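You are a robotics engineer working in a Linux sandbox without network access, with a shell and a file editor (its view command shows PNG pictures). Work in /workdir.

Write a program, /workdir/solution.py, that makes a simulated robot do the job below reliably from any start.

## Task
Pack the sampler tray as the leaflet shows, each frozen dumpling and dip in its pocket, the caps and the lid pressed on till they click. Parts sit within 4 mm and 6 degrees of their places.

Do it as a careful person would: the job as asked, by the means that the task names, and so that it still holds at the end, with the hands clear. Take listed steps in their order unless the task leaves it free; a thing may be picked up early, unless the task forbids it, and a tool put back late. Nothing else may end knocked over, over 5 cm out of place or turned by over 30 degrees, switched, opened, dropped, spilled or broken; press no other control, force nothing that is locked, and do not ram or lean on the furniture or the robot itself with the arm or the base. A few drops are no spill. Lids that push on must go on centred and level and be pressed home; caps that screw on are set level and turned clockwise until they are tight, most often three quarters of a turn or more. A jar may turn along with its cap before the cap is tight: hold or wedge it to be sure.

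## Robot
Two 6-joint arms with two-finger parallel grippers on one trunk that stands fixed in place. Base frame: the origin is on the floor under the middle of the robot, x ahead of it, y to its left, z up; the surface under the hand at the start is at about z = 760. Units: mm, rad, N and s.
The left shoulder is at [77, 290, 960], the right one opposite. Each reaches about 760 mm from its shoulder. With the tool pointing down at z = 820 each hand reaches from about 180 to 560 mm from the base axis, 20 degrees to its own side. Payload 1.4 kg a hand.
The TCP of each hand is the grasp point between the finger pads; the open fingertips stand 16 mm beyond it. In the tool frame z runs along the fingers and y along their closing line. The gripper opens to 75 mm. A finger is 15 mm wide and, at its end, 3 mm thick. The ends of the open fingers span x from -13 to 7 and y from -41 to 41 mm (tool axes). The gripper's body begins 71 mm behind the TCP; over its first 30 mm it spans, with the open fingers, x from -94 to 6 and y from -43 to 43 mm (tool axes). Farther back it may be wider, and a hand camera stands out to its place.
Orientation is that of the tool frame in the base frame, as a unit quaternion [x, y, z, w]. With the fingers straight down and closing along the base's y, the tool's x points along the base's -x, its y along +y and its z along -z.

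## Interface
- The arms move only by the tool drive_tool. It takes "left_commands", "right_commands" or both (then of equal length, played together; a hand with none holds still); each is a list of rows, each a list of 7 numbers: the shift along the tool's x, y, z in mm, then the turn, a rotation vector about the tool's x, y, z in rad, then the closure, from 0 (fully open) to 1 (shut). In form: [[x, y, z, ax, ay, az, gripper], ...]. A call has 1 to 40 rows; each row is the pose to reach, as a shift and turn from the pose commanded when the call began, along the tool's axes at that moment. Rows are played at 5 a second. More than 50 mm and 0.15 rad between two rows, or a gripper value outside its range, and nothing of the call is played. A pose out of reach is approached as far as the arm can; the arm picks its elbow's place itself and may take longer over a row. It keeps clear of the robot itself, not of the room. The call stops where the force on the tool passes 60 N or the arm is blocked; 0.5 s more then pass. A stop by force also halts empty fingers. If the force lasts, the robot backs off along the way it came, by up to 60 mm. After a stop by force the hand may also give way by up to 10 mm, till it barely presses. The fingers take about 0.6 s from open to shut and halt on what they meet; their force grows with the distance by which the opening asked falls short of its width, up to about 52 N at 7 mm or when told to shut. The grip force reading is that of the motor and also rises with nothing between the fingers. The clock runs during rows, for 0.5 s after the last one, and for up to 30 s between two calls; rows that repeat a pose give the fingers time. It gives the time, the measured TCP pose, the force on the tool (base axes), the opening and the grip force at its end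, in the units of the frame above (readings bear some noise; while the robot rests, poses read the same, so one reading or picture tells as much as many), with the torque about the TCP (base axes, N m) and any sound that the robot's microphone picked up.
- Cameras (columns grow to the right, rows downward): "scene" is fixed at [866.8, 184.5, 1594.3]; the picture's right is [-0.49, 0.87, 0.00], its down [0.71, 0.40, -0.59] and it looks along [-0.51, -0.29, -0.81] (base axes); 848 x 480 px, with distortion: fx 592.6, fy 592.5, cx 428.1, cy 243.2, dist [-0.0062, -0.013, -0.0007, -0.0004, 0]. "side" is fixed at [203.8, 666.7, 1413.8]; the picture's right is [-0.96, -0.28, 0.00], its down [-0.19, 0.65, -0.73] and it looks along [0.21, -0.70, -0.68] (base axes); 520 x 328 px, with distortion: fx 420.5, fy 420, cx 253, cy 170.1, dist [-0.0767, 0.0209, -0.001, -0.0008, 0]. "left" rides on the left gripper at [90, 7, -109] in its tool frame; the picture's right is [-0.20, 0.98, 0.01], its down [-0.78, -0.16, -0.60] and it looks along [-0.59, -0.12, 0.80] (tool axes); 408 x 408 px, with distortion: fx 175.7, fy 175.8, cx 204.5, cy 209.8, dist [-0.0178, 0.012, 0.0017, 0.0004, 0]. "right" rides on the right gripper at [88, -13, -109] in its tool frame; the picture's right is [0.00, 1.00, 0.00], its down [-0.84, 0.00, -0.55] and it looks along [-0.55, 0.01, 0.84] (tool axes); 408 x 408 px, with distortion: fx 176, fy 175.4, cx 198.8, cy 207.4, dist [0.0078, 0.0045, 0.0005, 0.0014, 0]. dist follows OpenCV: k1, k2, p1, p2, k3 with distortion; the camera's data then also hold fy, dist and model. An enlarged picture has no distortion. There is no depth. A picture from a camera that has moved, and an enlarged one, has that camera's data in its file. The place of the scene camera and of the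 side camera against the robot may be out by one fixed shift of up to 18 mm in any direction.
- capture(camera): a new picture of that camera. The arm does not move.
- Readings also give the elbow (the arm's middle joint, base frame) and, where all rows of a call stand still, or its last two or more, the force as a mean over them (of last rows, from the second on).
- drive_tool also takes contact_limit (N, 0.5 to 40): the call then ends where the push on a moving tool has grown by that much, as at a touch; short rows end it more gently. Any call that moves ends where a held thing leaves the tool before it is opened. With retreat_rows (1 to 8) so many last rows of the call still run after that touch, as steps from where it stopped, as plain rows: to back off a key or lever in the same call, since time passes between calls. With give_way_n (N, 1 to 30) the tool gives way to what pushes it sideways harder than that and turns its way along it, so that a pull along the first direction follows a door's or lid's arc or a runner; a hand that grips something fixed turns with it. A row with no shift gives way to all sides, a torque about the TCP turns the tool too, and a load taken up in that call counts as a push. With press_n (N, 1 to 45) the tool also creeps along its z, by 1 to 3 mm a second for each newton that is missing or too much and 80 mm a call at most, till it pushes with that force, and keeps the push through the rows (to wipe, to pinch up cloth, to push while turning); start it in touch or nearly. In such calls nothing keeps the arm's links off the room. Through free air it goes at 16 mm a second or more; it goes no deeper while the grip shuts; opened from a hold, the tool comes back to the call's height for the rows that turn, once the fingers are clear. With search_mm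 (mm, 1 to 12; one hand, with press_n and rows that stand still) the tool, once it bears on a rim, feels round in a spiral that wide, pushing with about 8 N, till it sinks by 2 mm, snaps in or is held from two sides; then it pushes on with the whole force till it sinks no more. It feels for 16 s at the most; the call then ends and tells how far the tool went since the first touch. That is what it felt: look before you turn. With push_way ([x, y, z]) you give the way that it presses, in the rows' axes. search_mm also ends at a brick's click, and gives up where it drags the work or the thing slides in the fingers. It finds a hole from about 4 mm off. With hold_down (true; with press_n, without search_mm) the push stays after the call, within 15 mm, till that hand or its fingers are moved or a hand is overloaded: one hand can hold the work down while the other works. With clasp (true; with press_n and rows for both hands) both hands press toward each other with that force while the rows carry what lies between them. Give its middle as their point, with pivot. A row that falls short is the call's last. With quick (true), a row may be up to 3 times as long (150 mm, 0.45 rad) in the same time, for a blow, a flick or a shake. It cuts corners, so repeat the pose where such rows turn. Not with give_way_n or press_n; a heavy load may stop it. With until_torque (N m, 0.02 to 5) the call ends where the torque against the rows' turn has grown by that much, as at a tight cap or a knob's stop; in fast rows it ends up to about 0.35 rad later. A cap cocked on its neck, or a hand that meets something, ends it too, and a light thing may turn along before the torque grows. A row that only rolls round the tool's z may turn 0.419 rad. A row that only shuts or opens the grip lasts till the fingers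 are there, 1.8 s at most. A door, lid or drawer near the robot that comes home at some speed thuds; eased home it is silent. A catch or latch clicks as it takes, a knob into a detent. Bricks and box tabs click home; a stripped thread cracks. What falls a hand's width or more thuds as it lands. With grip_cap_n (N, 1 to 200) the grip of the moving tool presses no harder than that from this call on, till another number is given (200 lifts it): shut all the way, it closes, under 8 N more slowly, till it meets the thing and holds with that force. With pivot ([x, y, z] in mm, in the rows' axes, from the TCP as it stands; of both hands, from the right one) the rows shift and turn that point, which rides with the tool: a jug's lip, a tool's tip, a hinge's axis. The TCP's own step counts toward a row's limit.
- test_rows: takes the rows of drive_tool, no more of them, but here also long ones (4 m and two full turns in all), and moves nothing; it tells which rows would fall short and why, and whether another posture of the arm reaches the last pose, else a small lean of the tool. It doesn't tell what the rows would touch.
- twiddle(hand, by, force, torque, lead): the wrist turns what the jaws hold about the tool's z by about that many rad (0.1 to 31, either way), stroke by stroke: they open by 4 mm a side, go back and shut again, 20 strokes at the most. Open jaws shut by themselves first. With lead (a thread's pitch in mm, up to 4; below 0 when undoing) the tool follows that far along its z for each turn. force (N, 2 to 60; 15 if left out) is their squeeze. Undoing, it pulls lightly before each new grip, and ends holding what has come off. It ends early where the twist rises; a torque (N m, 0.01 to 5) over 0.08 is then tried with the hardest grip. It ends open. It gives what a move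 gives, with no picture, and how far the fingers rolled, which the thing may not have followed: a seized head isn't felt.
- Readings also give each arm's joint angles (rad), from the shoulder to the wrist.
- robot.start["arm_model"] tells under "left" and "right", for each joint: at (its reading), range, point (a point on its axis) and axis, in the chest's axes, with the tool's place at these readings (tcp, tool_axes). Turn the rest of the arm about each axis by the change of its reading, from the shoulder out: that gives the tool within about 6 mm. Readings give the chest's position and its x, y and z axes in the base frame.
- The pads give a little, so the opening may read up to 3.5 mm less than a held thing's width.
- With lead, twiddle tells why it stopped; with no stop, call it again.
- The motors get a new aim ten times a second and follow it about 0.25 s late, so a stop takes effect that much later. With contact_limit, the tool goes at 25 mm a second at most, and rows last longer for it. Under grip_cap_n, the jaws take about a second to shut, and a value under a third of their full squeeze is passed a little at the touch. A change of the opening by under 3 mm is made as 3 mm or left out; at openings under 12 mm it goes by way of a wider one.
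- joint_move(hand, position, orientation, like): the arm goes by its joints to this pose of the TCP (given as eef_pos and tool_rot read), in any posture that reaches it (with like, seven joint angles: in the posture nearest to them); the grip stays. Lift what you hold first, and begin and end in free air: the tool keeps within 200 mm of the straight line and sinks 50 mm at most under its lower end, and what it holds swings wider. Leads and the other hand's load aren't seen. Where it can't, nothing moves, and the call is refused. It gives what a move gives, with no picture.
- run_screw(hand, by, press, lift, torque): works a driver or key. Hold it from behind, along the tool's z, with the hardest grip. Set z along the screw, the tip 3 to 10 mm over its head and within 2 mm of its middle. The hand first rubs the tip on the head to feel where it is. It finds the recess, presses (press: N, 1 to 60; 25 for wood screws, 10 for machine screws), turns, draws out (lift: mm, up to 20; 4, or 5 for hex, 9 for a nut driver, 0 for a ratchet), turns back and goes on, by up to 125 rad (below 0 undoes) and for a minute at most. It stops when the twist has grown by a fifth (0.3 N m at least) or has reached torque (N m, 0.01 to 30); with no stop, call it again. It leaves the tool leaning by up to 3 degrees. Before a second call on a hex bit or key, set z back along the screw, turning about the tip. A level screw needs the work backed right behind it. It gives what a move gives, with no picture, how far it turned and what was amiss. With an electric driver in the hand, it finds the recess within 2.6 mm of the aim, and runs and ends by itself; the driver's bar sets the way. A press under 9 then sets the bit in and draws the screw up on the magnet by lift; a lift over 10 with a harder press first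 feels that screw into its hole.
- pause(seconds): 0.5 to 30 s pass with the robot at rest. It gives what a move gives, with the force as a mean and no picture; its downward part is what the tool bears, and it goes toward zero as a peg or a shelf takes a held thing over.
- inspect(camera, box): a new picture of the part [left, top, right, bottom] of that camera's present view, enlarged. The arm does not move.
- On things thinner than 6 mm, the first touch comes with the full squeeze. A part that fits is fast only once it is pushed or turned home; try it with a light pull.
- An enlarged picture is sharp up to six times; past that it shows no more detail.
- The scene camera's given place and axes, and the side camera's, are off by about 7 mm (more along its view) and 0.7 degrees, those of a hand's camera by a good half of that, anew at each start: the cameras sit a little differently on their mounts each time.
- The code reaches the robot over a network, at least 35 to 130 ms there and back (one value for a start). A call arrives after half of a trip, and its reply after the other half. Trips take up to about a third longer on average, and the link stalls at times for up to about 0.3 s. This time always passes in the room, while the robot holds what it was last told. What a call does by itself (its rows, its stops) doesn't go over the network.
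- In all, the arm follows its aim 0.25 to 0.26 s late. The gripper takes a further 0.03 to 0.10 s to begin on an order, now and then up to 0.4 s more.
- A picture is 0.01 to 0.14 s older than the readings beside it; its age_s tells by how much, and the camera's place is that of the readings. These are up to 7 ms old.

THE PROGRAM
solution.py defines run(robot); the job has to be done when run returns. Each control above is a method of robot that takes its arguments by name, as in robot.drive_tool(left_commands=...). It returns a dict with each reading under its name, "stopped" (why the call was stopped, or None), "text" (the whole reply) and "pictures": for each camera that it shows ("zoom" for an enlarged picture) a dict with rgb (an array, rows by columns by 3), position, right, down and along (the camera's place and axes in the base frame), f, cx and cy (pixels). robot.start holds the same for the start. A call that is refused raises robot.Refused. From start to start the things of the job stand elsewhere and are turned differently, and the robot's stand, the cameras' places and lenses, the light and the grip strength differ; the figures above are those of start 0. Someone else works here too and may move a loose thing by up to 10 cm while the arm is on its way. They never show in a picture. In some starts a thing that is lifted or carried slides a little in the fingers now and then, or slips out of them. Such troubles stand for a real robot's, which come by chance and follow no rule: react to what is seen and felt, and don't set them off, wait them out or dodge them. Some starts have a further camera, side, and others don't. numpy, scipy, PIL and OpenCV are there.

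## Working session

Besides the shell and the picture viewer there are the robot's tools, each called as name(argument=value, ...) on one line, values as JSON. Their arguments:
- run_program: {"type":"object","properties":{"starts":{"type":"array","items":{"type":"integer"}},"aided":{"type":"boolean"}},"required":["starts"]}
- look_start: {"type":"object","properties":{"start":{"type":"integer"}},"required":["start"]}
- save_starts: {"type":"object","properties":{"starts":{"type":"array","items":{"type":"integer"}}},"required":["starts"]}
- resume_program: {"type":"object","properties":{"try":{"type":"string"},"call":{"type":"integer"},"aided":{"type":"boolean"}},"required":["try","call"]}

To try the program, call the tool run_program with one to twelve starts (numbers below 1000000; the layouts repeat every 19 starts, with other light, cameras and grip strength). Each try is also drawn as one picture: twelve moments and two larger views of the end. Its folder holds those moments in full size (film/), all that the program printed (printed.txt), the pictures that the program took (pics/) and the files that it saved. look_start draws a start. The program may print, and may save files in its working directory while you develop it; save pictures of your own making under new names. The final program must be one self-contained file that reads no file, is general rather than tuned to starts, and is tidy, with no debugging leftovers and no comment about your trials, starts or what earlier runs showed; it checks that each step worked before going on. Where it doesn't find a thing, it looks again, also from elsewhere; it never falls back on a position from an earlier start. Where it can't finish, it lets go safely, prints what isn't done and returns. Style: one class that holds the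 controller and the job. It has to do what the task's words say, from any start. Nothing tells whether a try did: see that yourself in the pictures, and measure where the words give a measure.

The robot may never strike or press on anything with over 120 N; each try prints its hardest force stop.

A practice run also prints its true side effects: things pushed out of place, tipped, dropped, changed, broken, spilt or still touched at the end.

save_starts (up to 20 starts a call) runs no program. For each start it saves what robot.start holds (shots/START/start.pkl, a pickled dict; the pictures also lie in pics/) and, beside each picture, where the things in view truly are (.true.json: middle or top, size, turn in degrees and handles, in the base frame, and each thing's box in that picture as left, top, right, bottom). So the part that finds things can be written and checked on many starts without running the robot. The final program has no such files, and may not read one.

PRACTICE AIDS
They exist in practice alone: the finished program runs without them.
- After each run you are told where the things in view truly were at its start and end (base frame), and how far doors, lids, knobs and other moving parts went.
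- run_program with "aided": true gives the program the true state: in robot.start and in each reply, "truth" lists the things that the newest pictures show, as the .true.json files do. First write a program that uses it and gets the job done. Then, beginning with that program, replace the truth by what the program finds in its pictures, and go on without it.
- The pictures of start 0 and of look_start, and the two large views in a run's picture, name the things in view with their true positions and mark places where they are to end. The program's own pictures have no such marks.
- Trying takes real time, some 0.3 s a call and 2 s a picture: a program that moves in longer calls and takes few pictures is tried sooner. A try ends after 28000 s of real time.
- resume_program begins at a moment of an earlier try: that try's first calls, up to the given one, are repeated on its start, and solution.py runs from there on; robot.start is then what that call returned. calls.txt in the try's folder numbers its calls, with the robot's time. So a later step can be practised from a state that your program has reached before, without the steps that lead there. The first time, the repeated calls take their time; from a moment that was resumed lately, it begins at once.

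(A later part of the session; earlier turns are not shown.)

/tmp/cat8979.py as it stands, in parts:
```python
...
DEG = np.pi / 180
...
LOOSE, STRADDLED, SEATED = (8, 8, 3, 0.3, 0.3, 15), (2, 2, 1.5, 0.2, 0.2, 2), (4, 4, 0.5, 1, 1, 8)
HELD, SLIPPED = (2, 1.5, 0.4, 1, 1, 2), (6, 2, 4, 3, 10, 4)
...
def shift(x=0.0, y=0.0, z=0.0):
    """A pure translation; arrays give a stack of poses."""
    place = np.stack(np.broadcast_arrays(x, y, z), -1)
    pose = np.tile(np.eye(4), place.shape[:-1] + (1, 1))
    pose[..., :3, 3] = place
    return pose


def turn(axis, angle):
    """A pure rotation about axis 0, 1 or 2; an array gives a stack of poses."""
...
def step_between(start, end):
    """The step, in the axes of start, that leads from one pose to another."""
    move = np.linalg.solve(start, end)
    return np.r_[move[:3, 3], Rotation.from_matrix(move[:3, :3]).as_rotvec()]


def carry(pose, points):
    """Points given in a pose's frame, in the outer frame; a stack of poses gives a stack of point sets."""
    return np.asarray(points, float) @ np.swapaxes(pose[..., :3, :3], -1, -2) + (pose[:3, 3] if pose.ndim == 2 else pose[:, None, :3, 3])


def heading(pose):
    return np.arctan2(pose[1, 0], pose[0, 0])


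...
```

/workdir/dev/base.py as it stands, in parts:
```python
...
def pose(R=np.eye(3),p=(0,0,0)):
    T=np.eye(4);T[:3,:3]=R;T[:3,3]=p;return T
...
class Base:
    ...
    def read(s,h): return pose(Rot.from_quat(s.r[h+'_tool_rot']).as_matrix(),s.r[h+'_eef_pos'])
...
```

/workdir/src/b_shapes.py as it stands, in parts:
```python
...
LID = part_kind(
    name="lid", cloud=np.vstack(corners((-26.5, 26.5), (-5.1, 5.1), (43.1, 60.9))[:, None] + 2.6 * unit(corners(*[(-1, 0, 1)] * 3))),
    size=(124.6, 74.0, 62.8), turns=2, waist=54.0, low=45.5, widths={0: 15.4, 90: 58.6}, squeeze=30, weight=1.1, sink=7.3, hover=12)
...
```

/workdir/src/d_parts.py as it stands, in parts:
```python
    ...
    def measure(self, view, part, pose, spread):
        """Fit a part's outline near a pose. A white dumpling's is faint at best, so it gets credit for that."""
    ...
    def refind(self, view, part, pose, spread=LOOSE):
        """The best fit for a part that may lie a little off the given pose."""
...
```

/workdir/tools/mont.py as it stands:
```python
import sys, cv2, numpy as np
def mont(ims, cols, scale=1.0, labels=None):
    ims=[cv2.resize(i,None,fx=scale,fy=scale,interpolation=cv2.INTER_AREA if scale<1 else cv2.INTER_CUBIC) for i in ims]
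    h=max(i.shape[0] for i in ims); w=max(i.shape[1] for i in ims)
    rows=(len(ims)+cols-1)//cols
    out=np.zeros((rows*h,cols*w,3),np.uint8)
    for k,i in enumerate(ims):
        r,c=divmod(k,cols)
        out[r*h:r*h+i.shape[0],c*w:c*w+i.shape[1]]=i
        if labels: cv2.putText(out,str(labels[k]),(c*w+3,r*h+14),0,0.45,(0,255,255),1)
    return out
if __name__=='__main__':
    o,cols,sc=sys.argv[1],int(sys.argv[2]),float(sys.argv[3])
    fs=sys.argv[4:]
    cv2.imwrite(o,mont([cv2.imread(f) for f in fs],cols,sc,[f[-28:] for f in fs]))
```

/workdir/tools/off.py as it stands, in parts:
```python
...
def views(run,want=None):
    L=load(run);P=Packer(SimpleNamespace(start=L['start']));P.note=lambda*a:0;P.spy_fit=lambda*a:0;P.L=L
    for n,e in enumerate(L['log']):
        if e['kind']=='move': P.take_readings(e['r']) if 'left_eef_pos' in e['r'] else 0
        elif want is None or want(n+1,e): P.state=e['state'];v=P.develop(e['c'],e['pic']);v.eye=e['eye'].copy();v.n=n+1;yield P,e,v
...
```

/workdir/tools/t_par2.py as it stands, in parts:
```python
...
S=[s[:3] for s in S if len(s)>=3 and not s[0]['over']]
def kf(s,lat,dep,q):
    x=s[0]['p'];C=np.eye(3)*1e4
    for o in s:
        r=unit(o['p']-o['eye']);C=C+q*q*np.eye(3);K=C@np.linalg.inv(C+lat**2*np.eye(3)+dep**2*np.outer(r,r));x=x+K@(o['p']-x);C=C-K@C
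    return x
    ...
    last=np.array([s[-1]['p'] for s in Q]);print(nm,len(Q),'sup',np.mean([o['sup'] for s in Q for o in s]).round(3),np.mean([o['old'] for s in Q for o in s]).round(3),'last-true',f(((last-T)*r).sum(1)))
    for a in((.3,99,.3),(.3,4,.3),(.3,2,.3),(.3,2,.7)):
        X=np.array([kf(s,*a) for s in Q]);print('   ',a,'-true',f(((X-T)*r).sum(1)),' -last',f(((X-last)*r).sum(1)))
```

```bash
cd /workdir/tools && python - <<'E'
s=open('t_par2.py').read()
s=s.replace("def kf(s,lat,dep,q):","def kf(s,lat,dep,q,k):").replace("C=C+q*q*np.eye(3);","C=C+(q*q+k*k*np.sum(np.cross(o['p']-x,r)**2))*np.eye(3);").replace("((.3,99,.3),(.3,4,.3),(.3,2,.3),(.3,2,.7))","((.3,5,.3,.3),(.3,3,.3,.3),(.3,3,.2,.5),(.3,2,.2,.3))").replace("x=s[0]['p'];C=np.eye(3)*1e4","x=s[0]['true']+np.random.normal(0,1.3,3);C=np.diag([9,9,5])")
open('t_par3.py','w').write(s)
E
python t_par3.py; cat > t_lid5.py <<'E'
from off import *
for run in '017_start20 017_start24 019_start24 019_start43 019_start53 019_start9 019_start46'.split():
    k=0;print(run);last=None
    for P,e,v in views(run,lambda n,e:any(f['kind']=='lid' and f['who'] in('confirm','held') for f in e.get('fits',[]))):
        f=[f for f in e['fits'] if f['kind']=='lid'][0];T=[t for t in e['truth'] or [] if 'tilt' in t]
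        if k==0: tt=[t for t in P.L['start']['truth'] if 'black' in t['name']][0]
        tt=([t for t in T if 'black' in t['name']]+[tt])[0];t=[t for t in T if 'sampler lid' in t['name']][0];k+=1
        if k>6: break
        part=SimpleNamespace(kind=LID,colour='teal');tp=np.r_[np.array(t['centre'][:2])-tt['centre'][:2]+P.state[:2],P.state[2]-6+t['centre'][2]-tt['centre'][2]]
        if f['who']=='confirm': g=P.refind(v,part,f['start'] if last is None else last,STRADDLED if k>2 else LOOSE);last=shift(*g.pose[:3,3])@turn(2,heading(g.pose));hold=np.linalg.solve(v.eye,last);s=''
        else: g=P.measure(v,part,v.eye@hold,np.array(HELD)*(1,1,.5,.2,.2,1));s=(step_between(v.eye@hold,g.pose)/(1,1,1,DEG,DEG,DEG)).round(1);hold=np.linalg.solve(v.eye,g.pose)
        if k in(1,3,4,6): print('  ',f['who'],round(g.support,2),(carry(g.pose,(0,0,31.2*P.scale))-tp).round(1),'yaw %.1f'%((heading(g.pose)/DEG-t['yaw']+90)%180-90),t['tilt'],s)
E
python t_lid5.py
```

```text
coloured 109 sup 0.841 0.839 last-true -0.6+-1.3 max 4.8
    (0.3, 5, 0.3, 0.3) -true -0.4+-1.2 max 4.3  -last 0.2+-1.0 max 3.4
    (0.3, 3, 0.3, 0.3) -true -0.5+-1.1 max 4.5  -last 0.1+-0.8 max 2.7
    (0.3, 3, 0.2, 0.5) -true -0.5+-1.1 max 4.3  -last 0.1+-0.7 max 2.8
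    (0.3, 2, 0.2, 0.3) -true -0.6+-1.2 max 4.6  -last -0.0+-0.7 max 2.2
white 61 sup 0.845 0.842 last-true 3.7+-2.5 max 9.1
    (0.3, 5, 0.3, 0.3) -true 1.0+-1.2 max 4.1  -last -2.6+-2.5 max 8.4
    (0.3, 3, 0.3, 0.3) -true 1.6+-1.1 max 3.7  -last -2.1+-2.1 max 7.4
    (0.3, 3, 0.2, 0.5) -true 1.6+-1.2 max 4.2  -last -2.0+-2.0 max 7.2
    (0.3, 2, 0.2, 0.3) -true 2.1+-1.2 max 4.7  -last -1.6+-1.8 max 5.5
pot 36 sup 0.872 0.873 last-true 0.7+-1.4 max 4.6
    (0.3, 5, 0.3, 0.3) -true 0.1+-1.0 max 2.7  -last -0.6+-1.4 max 4.1
    (0.3, 3, 0.3, 0.3) -true 0.2+-0.9 max 1.9  -last -0.5+-1.1 max 3.4
    (0.3, 3, 0.2, 0.5) -true 0.2+-0.8 max 1.6  -last -0.5+-1.1 max 3.2
    (0.3, 2, 0.2, 0.3) -true 0.4+-0.9 max 1.9  -last -0.3+-0.9 max 2.8
cap 39 sup 0.919 0.918 last-true 0.8+-2.6 max 7.6
    (0.3, 5, 0.3, 0.3) -true -0.2+-1.1 max 3.8  -last -1.0+-2.1 max 6.1
    (0.3, 3, 0.3, 0.3) -true 0.0+-1.1 max 2.6  -last -0.8+-1.8 max 6.0
    (0.3, 3, 0.2, 0.5) -true 0.0+-1.1 max 2.3  -last -0.8+-1.8 max 6.1
    (0.3, 2, 0.2, 0.3) -true 0.0+-1.2 max 3.3  -last -0.7+-1.5 max 5.7
017_start20
   confirm 0.96 [ 2.6  1.3 -0.5] yaw 0.2 0 
   confirm 0.97 [2.2 2.1 1. ] yaw 0.1 0 
   held 0.98 [2.2 2.9 1.2] yaw 0.6 0 [ 0.7 -0.9 -0.2  0.  -0.   0.7]
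   held 0.9 [-0.6  0.2  0.2] yaw 0.5 3 [-0.1  0.2 -0.  -0.  -0.  -0.2]
017_start24
   confirm 0.94 [-2.2  1.5  0.5] yaw 0.3 0 
   confirm 0.81 [-2.3 -0.3  1.1] yaw -0.2 0 
   held 0.8 [-1.4  2.6 -0.5] yaw -0.6 2 [-1.3  3.9  0.8 -0.  -0.  -0.2]
   held 0.79 [-1.1  0.7 -0.8] yaw -0.7 3 [ 0.3 -0.8  0.2  0.   0.  -0.2]
019_start24
   confirm 0.93 [-0.8  1.2  1.1] yaw 0.6 0 
   confirm 0.85 [-0.3 -1.2 -0. ] yaw 1.0 0 
   held 0.77 [0.2 0.5 0.4] yaw 1.5 2 [-1.8  3.1  1.   0.  -0.1  0.7]
   held 0.74 [ 0.2  0.5 -0.4] yaw 1.5 4 [ 0.1 -0.2  0.   0.  -0.  -0.1]
019_start43
   confirm 0.94 [-1.3  2.   0.3] yaw 0.2 0 
   confirm 0.79 [-2.   2.1  1.3] yaw -0.2 0 
   held 0.77 [-1.2  2.5  0.7] yaw 0.6 1 [ 1.1 -0.2  0.   0.  -0.1  0.8]
   held 0.66 [-5.  -6.8  2.9] yaw 0.7 2 [ 1.6 -5.2 -0.5  0.1  0.  -0.3]
019_start53
   confirm 0.94 [-1.6  0.3 -1.4] yaw -0.1 0 
   confirm 0.86 [-0.3 -0.6  0.3] yaw -0.1 0 
   held 0.92 [-1.4 -0.2 -1.5] yaw 0.1 1 [ 0.5 -0.8  0.1  0.  -0.   0.2]
   confirm 0 [110.   21.7   0.2] yaw 65.8 0 
019_start9
   confirm 0.91 [-1.4  0.1  0.3] yaw -0.2 0 
   confirm 0.93 [ 0.6 -0.7  0.7] yaw 0.2 0 
   held 0.94 [-0.3  0.6 -0.4] yaw 0.7 0 [-0.5 -0.3  0.   0.  -0.  -0.6]
   held 0.87 [-0.2 -0.1  0.2] yaw 0.1 0 [ 0.   0.1 -0.  -0.   0.   0.1]
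019_start46
   confirm 0.92 [ 1.4 -2.9  1. ] yaw -0.4 0 
   confirm 0.94 [ 1.8 -2.3  1.9] yaw -0.3 0 
   held 0.94 [ 0.2 -1.7  1.9] yaw 0.1 0 [-1.5 -1.1 -0.1  0.1  0.   0.6]
   held 0.89 [ 0.1 -1.2  0.1] yaw -0.4 1 [ 0.  -0.  -0.  -0.   0.  -0.2]
```

```bash
cd /workdir; wc -l src/*; cat src/a_head.py src/b_shapes.py
```

```text
  241 src/a_head.py
  125 src/b_shapes.py
  384 src/c_sight.py
  226 src/d_parts.py
  264 src/e_motion.py
  361 src/f_job.py
 1601 total
"""Pack the dumpling sampler tray as its leaflet shows.

The arms' readings are some degrees off, so the program first calibrates both arms and their
cameras against the edges of the sampler tray. Every part is then found by its outline, looked
at again just before it is gripped, measured in the hand, set down and checked where it lies.
Units are mm, rad, N and s; poses are 4 x 4 matrices.
"""
from itertools import product
from types import SimpleNamespace

import cv2
import numpy as np
from numpy.lib.stride_tricks import sliding_window_view
from scipy.linalg import block_diag
from scipy.spatial import Delaunay
from scipy.spatial.transform import Rotation

DEG = np.pi / 180
SIDE = {"left": 1.0, "right": -1.0}
OTHER = {"left": "right", "right": "left"}
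JOINT_MIN = np.array([-1.4, -1.46, 0.55, -1.47, 0.6, -1.99])
JOINT_MAX = np.array([1.4, 1.99, 2.9, 1.47, 2.55, 1.99])
STRAIGHT_ELBOW = 0.45
JOINT_STIFFNESS = np.array([80, 80, 80, 10, 10, 10]) * 1000.0
DEAD_BAND = np.array([0.25, 0.78, 0.65, 0.52, 0.52, 0.42]) * DEG
JOINT_JERK = np.array([0.04, 0.06, 0.12, 0.06, 0.06, 0.06]) * DEG
FINGERS_DOWN = np.diag([-1.0, 1.0, -1.0, 1.0])
WRIST_TO_TCP = np.array([-43.96, 0.0, -166.3])
LINK_MASSES = [(1, (0, 0, 132), 1.4), (2, (130, 0, 50), 1.0), (3, (0, 0, -50), 0.45),
               (4, (0, 0, -10), 0.4), (5, (0, 0, -80), 0.6)]

# The calibration state: the tray's x, y, top z, yaw and scale, then for each arm six joint
# offsets, sags and backlashes, the step of its camera on the bracket and the shift and tilt of its foot.
ARM_STATE = {"left": slice(5, 34), "right": slice(34, 63)}

# The sampler tray at scale 1, from the middle of its top; +x is the end with the round pockets.
LONG_POCKETS = [(x, y) for y in (43.9, 0.0, -43.9) for x in (-85.05, -23.58, 37.89)]
ROUND_POCKETS = [(93.55, 31.2), (93.55, -31.2)]
POCKET_DEPTH, LEDGE_DEPTH, TRAY_HEIGHT = 6.5, 7.3, 11.7
CAP_SEAT, LID_SEAT = 15.0, -6.0
STEEL_FLOOR = 4.0
TOLERANCE = 4.0, 6 * DEG
CELL = 80
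PATIENCE = 9
SURE, LIKELY = 0.62, 0.5

# How far a part may be from its expected pose: mm along and degrees about its axes.
LOOSE, STRADDLED, SEATED = (8, 8, 3, 0.3, 0.3, 15), (2, 2, 1.5, 0.2, 0.2, 2), (4, 4, 0.5, 1, 1, 8)
HELD, SLIPPED = (2, 1.5, 0.4, 1, 1, 2), (6, 2, 4, 3, 10, 4)
COCKED = (2, 2, 2, 3 * DEG, 3 * DEG, 0)

# The leaflet's layout, leftward and upward from the foot of its panel FROM ABOVE: three dark figures and its border,
# the icons of the four steps that fill the tray, the two pots as seen from their icon, and the panel's middle.
LEAFLET_LEAN = 30 * DEG
LEAFLET_FIGURES = [[(54.2, 76.0), (54.2, 11.2), (-54.2, 11.2), (-54.2, 76.0)],
                   [(169.8, 74.0), (180.6, 28.0), (85.4, 12.0), (74.2, 58.8)],
                   [(291.8, 232.8), (303.0, 191.2), (217.8, 176.4), (207.0, 218.8)],
                   [(327.4, 284.8), (-71.0, 284.8), (-71.0, 0.0), (327.4, 0.0)]]
STEP_ICONS = np.array([(74.0, 247.8), (-53.0, 247.8), (201.4, 163.8), (74.0, 163.8)])
DRAWN_POTS = np.array([(51.4, -28.6), (55.4, -46.2)])
PLAN_MIDDLE, PLAN_SCALE = np.array([0.0, 43.6]), np.array([-0.436, 0.44])

# Hue (degrees) and saturation of the things' colours.
COLOURS = {"white": (40, 0.06), "green": (93, 0.4), "purple": (285, 0.3),
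           "red": (6, 0.8), "yellow": (48, 0.7), "teal": (178, 0.5)}


def shift(x=0.0, y=0.0, z=0.0):
    """A pure translation; arrays give a stack of poses."""
    place = np.stack(np.broadcast_arrays(x, y, z), -1)
    pose = np.tile(np.eye(4), place.shape[:-1] + (1, 1))
    pose[..., :3, 3] = place
    return pose


def turn(axis, angle):
    """A pure rotation about axis 0, 1 or 2; an array gives a stack of poses."""
    i, j = (axis + 1) % 3, (axis + 2) % 3
    pose = np.zeros(np.shape(angle) + (4, 4))
    pose[..., axis, axis] = pose[..., 3, 3] = 1
    pose[..., i, i] = pose[..., j, j] = np.cos(angle)
    pose[..., j, i] = np.sin(angle)
    pose[..., i, j] = -pose[..., j, i]
    return pose


def nudge(step):
    """The pose for a step: a shift and a rotation vector."""
    pose = shift(*step[:3])
    pose[:3, :3] = cv2.Rodrigues(np.array(step[3:], float))[0]
    return pose


def step_between(start, end):
    """The step, in the axes of start, that leads from one pose to another."""
    move = np.linalg.solve(start, end)
    return np.r_[move[:3, 3], Rotation.from_matrix(move[:3, :3]).as_rotvec()]


def carry(pose, points):
    """Points given in a pose's frame, in the outer frame; a stack of poses gives a stack of point sets."""
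    return np.asarray(points, float) @ np.swapaxes(pose[..., :3, :3], -1, -2) + (pose[:3, 3] if pose.ndim == 2 else pose[:, None, :3, 3])


def heading(pose):
    return np.arctan2(pose[1, 0], pose[0, 0])


def unit(vectors):
    return vectors / (np.linalg.norm(vectors, axis=-1, keepdims=True) + 1e-9)


def slopes(function, at, size=1e-5):
    """The Jacobian of a vector function by differences."""
    base = function(at)
    return np.array([function(at + size * e) - base for e in np.eye(len(at))]).T / size


def link_poses(hand, q):
    """The frames of the six links and, last, of the tool."""
    side = SIDE[hand]
    frames = [shift(60, 300 * side, 960) @ turn(2, -side * q[0])]
    for link in (shift(20) @ turn(1, q[1]),
                 shift(z=264) @ turn(1, q[2] - np.pi / 2),
                 shift(245, 0, 60) @ turn(1, q[3] - np.pi / 2),
                 shift(z=-74.04) @ turn(0, side * (q[4] - np.pi / 2)),
                 turn(2, side * q[5]),
                 shift(*WRIST_TO_TCP) @ FINGERS_DOWN):
        frames.append(frames[-1] @ link)
    return frames


def joints_for(hand, tool):
    """Joint angles for a tool pose or a stack of them; NaN where the arm is too short."""
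    side = SIDE[hand]
    palm = tool @ FINGERS_DOWN
    wrist = tool[..., :3, 3] - palm[..., :3, :3] @ WRIST_TO_TCP - (60, 300 * side, 960)
    swing = np.arctan2(wrist[..., 1], wrist[..., 0])
    local = turn(2, -swing) @ palm
    pitch = np.arctan2(local[..., 0, 2], local[..., 2, 2])
    lean = np.arcsin(np.clip(-local[..., 1, 2], -1, 1))
    roll = np.arctan2(local[..., 1, 0], local[..., 1, 1])
    out = np.hypot(wrist[..., 0], wrist[..., 1]) - 20 + 74.04 * np.sin(pitch)
    up = wrist[..., 2] + 74.04 * np.cos(pitch)
    fore = np.hypot(245, 60)
    cosine = (out ** 2 + up ** 2 - 264 ** 2 - fore ** 2) / (2 * 264 * fore)
    bend = np.arccos(np.where(np.abs(cosine) <= 1, cosine, np.nan))
    lift = np.arctan2(out, up) - np.arctan2(fore * np.sin(bend), 264 + fore * cosine)
    elbow = bend + np.arctan2(60, 245)
    return np.stack([-side * swing, lift, elbow, pitch - lift - elbow + np.pi,
                     np.pi / 2 + side * lean, side * roll], -1)


def footing(hand, errors, q, sense):
    """The shift and tilt of an arm's foot, which fade as it gets straight; sense is 1 for read joints, -1 for true ones."""
    side = SIDE[hand]
    outward = errors[0] * np.cos(q[..., 0]) - side * errors[1] * np.sin(q[..., 0])
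    share = np.clip(20 * (q[..., 2] - 0.24 - 0.09 * sense * np.sign(outward)) / (np.abs(outward) + 1e-6), 0, 1)
    x, y, z, roll, pitch = np.multiply.outer(errors, share)
    return shift(60 + x, 300 * side + y, 960 + z) @ turn(0, roll) @ turn(1, pitch) @ shift(-60, -300 * side, -960)


def joint_axes(hand, frames):
    side = SIDE[hand]
    return np.array([sign * frame[:3, axis] for frame, axis, sign
                     in zip(frames, (2, 1, 1, 1, 0, 2), (-side, 1, 1, 1, side, side))])


def arm_jacobian(hand, q):
    """How the tool steps, in its own axes, for a turn of each joint."""
    *frames, tool = link_poses(hand, q)
    axes = joint_axes(hand, frames)
    levers = tool[:3, 3] - np.array(frames)[:, :3, 3]
    return np.c_[np.cross(axes, levers) @ tool[:3, :3], axes @ tool[:3, :3]].T


def weight_torques(hand, q):
    """The torques (N m) that the arm's own weight puts on its joints."""
    frames = link_poses(hand, q)[:6]
    axes, torques = joint_axes(hand, frames), np.zeros(6)
    for link, middle, mass in LINK_MASSES:
        levers = carry(frames[link], middle) - np.array(frames)[:, :3, 3]
        about = (np.cross(levers, (0, 0, -9.81e-3 * mass)) * axes).sum(1)
        torques[:link + 1] += about[:link + 1]
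    return torques


def hand_pose(place, yaw, pitch=0.0, lean=0.0):
    """A tool pose whose camera looks along yaw; pitch tips the fingers that way."""
    return shift(*place) @ turn(2, yaw) @ turn(0, lean) @ turn(1, -pitch) @ FINGERS_DOWN


def rounded_box(half_x, half_y, radius, spacing):
    """Points on a rounded rectangle at z = 0, with their outward normals."""
    points, normals = [], []
    arc = int(np.ceil(radius * np.pi / 2 / spacing))
    inner = np.array([half_x - radius, half_y - radius, 0])
    for angle in (np.arange(4 * arc) + 0.5) * np.pi / 2 / max(arc, 1):
        normals.append(np.array([np.cos(angle), np.sin(angle), 0]))
        points.append(np.sign(normals[-1]) * inner + radius * normals[-1])
    for axis, sign in product((0, 1), (1, -1)):
        count = int(2 * inner[1 - axis] / spacing + 0.5)
        for along in (2 * np.arange(count) + 1) / max(count, 1) - 1:
            normals.append(sign * np.eye(3)[axis])
            points.append(normals[-1] * (inner + radius) + along * inner * np.eye(3)[1 - axis])
    return np.array(points), np.array(normals)


def corners(xs, ys, zs):
    return np.array(list(product(xs, ys, zs)), float)


def project(view, points):
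    """Pixels of base-frame points in a view."""
    local = (np.asarray(points, float) - view.eye[:3, 3]) @ view.eye[:3, :3]
    return view.f * local[..., :2] / np.maximum(local[..., 2:], 1) + view.centre


def cast(view, pixels, height):
    """Where the rays through pixels meet a level plane."""
    flat = (pixels - view.centre) / view.f
    rays = np.c_[flat, np.ones(len(flat))] @ view.eye[:3, :3].T
    return view.eye[:3, 3] + rays * (height - view.eye[2, 3]) / np.minimum(rays[:, 2:], -0.01)


def sample(image, pixels):
    """Interpolated image values at an array of pixels; zero outside."""
    grid = pixels.astype(np.float32).reshape(len(pixels), -1, 2)
    return cv2.remap(image, grid, None, cv2.INTER_LINEAR).reshape(pixels.shape[:-1] + image.shape[2:])


def blur(image, size):
    return cv2.GaussianBlur(image, (0, 0), size)


def either_way(vectors):
    """Plane vectors extended so that their dot product is also high when they point opposite ways."""
    x, y = np.moveaxis(vectors, -1, 0)
    return np.stack([0.6 * x, 0.6 * y, x * x - y * y, 2 * x * y], -1)


def tray_edges():
    """Points and tangents of the tray's edges, their walls' normals and the view they need."""
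    edges = []

    def add(ring, middle, z, wall, darker, slant=0.12):
        points, normals = ring
        edges.append(np.c_[points + (*middle, z), darker * np.cross((0, 0, 1), normals),
                           wall * normals, np.full(len(points), slant)])

    for ring, middles in ((rounded_box(27.7, 14.85, 8.85, 7), LONG_POCKETS),
                          (rounded_box(17.55, 17.55, 17.55, 5), ROUND_POCKETS)):
        for middle in middles:
            add(ring, middle, 0, -1, -1)
            add(ring, middle, -POCKET_DEPTH, -1, 1)
    top, foot = rounded_box(121.1, 70.3, 0, 8), rounded_box(125.5, 74.8, 0, 8)
    add(top, (0, 0), 0, 1, 1)
    add(top, (0, 0), 0, -1, -1, 0.8)
    add(top, (0, 0), -LEDGE_DEPTH, 1, -1)
    add(foot, (0, 0), -LEDGE_DEPTH, 1, 1)
    add(foot, (0, 0), -TRAY_HEIGHT, 1, -1)
    return np.split(np.vstack(edges), (3, 6, 9), axis=1)


def hand_blocks(gap):
    """Convex blocks that make up the gripper, in the tool frame; the fingertips come first."""
    def section(side, back, front, thick, z):
        return corners((back, front), side * (gap / 2 + np.array([0, thick])), [z])

    tip, middle, root = (-7, 5.5, 3, 16), (-28, 6, 7.6, -12), (-68, 6, 28, -71)
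    blocks = [np.r_[section(side, *low), section(side, *high)]
              for low, high in ((tip, middle), (middle, root)) for side in (1, -1)]
    return blocks + [corners((-94, 8), (-65, 65), (-67, -101))]


def hand_points(gap):
    """Points all over the fingers, and over the rest of the hand with its camera and its wrist."""
    blocks = hand_blocks(gap) + [corners((68, 105), (-28, 28), (-88, -128)), corners((-140, -10), (-35, 35), (-135, -200))]
    filled = [np.unique(((block + block[:, None]) / 2).reshape(-1, 3), axis=0) for block in blocks]
    return np.vstack(filled[:2]), np.vstack(filled[2:])


def silhouette(cloud, eye, count=60):
    """Points and tangents along the outline of a convex cloud, as seen from a place."""
    rays = cloud - eye
    ahead = unit(rays.mean(0))
    across = unit(np.cross(ahead, np.eye(3)[np.argmin(np.abs(ahead))]))
    flat = rays @ np.c_[across, np.cross(ahead, across)] / (rays @ ahead)[:, None]
    hull = cv2.convexHull(flat.astype(np.float32), clockwise=True, returnPoints=False).ravel()
    hull = np.r_[hull, hull[0]]
    run = np.r_[0, np.cumsum(np.linalg.norm(np.diff(flat[hull], axis=0), axis=1))]
    at = np.interp((np.arange(count) + 0.5) * run[-1] / count, run, np.arange(len(hull)))
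    start, end = cloud[hull[at.astype(int)]], cloud[hull[at.astype(int) + 1]]
    return start + (at % 1)[:, None] * (end - start), end - start


def lathe(rings, squareness=2.0):
    """A cloud of level ovals, each given as height, half length and half width."""
    circle = np.c_[np.cos(np.arange(40) * 9 * DEG), np.sin(np.arange(40) * 9 * DEG)]
    oval = np.sign(circle) * np.abs(circle) ** (2 / squareness)
    return np.vstack([np.c_[oval * halves, np.full(40, z)] for z, *halves in rings])


def on_leaflet(spots):
    """Spots on the leaning sheet as points in the leaflet's level frame."""
    return carry(turn(1, LEAFLET_LEAN), np.c_[np.zeros(len(spots)), spots])


def line_outline(lines):
    """An outline that runs along chains of corners and is the same from everywhere."""
    points, tangents = [], []
    for ends in lines:
        for start, end in zip(ends, ends[1:]):
            for point in np.linspace(start, end, 5 + int(1.2 * np.linalg.norm(end - start) ** 0.5))[1:-1]:
                points.append(point)
                tangents.append(start - end)
    return lambda eye: (np.array(points), np.array(tangents))


def leaflet_outline(figures):
    return line_outline(on_leaflet(figure + figure[:1]) for figure in figures)


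def part_kind(size, roll=0.0, **traits):
    """A kind of part, with points round its foot and round its top."""
    ring = rounded_box(*size[:2], size[1] if size[1] < 30 else 1, max(size[1] / 2, 12))[0]
    return SimpleNamespace(**{**traits, "size": size, "roll": roll, "body": np.r_[ring, ring + (0, 0, size[2])]})


def toppled(kind, roll):
    """The kind that a dumpling becomes when it has rolled over about its long axis; it is then held by its ends."""
    cloud = carry(turn(0, roll) @ shift(z=-kind.waist), kind.cloud)
    waist = -cloud[:, 2].min()
    return part_kind(**{**vars(kind), "roll": roll, "cloud": cloud + (0, 0, waist), "size": (26.3, 16.0, 27.5), "turns": 1,
                        "waist": waist, "low": 7.5, "widths": {90: 52.6, -90: 52.6}})


TRAY_EDGES = tray_edges()

# The corners of an open finger's outline in its hand's camera, in the tool frame.
FINGER = np.array([(6, 51.8, -28), (6, 45.05, -11.85), (5.7, 40.2, 16), (4.85, 37.8, 16), (-7.3, 37.8, 15.8), (-29.9, 37.8, -15)])
FINGERS = [FINGER, FINGER[::-1] * (1, -1, 1)]

# The robot's plate and the feet of its arms, with the margin that it keeps from them: pose, half sizes and height.
ROBOT_BODY = [(shift(), (165, 450, 855))] + [(shift(60, 300 * side), (64, 60, 1000)) for side in SIDE.values()]

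# For each kind of part at scale 1, from the middle of its foot: the cloud whose outline shows, half its length and
# width and its height, the turns that leave it the same, the height at which it is gripped, the lowest height of a
# fingertip, its width there for each turn of the hand, the squeeze that it gets, its weight, how far it sinks into
# its seat and the height from which it is let down.
DUMPLING = part_kind(
    name="dumpling", cloud=lathe([(0, 16.3, 9.9), (4, 22.5, 12.8), (7, 24.95, 13.4), (10, 26.2, 13.65), (13, 26.3, 13.65),
                                  (16, 25.7, 13.45), (19, 24.5, 11), (23.5, 20.2, 6.7), (28, 14.8, 1.5), (30, 3.5, 0.8)], 1.84),
    size=(26.3, 13.6, 30.3), turns=2, waist=12.5, low=8.8, widths={0: 27.0}, squeeze=18, weight=0.2, sink=6.5, hover=9.5)
POT = part_kind(
    name="pot", cloud=lathe([(0, 14), (1.4, 16.9), (20, 16.9), (26, 15.45), (27.2, 14.3)]),
    size=(16.7, 16.7, 27.3), turns=18, waist=17.0, low=11.0, widths={0: 33.2}, squeeze=18, weight=0.2, sink=6.5, hover=9.5)
CAP = part_kind(
    name="cap", cloud=lathe([(0, 18.6), (5.8, 18.7), (9.35, 18.65), (10.15, 18.1)]),
    size=(18.7, 18.7, 10.3), turns=18, waist=7.0, low=2.5, widths={0: 37.2}, squeeze=18, weight=0.0, sink=7.0, hover=13)
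LID = part_kind(
    name="lid", cloud=np.vstack(corners((-26.5, 26.5), (-5.1, 5.1), (43.1, 60.9))[:, None] + 2.6 * unit(corners(*[(-1, 0, 1)] * 3))),
    size=(124.6, 74.0, 62.8), turns=2, waist=54.0, low=45.5, widths={0: 15.4, 90: 58.6}, squeeze=30, weight=1.1, sink=7.3, hover=12)
ON_SIDE, ON_CREST = toppled(DUMPLING, 90 * DEG), toppled(DUMPLING, 128 * DEG)
```

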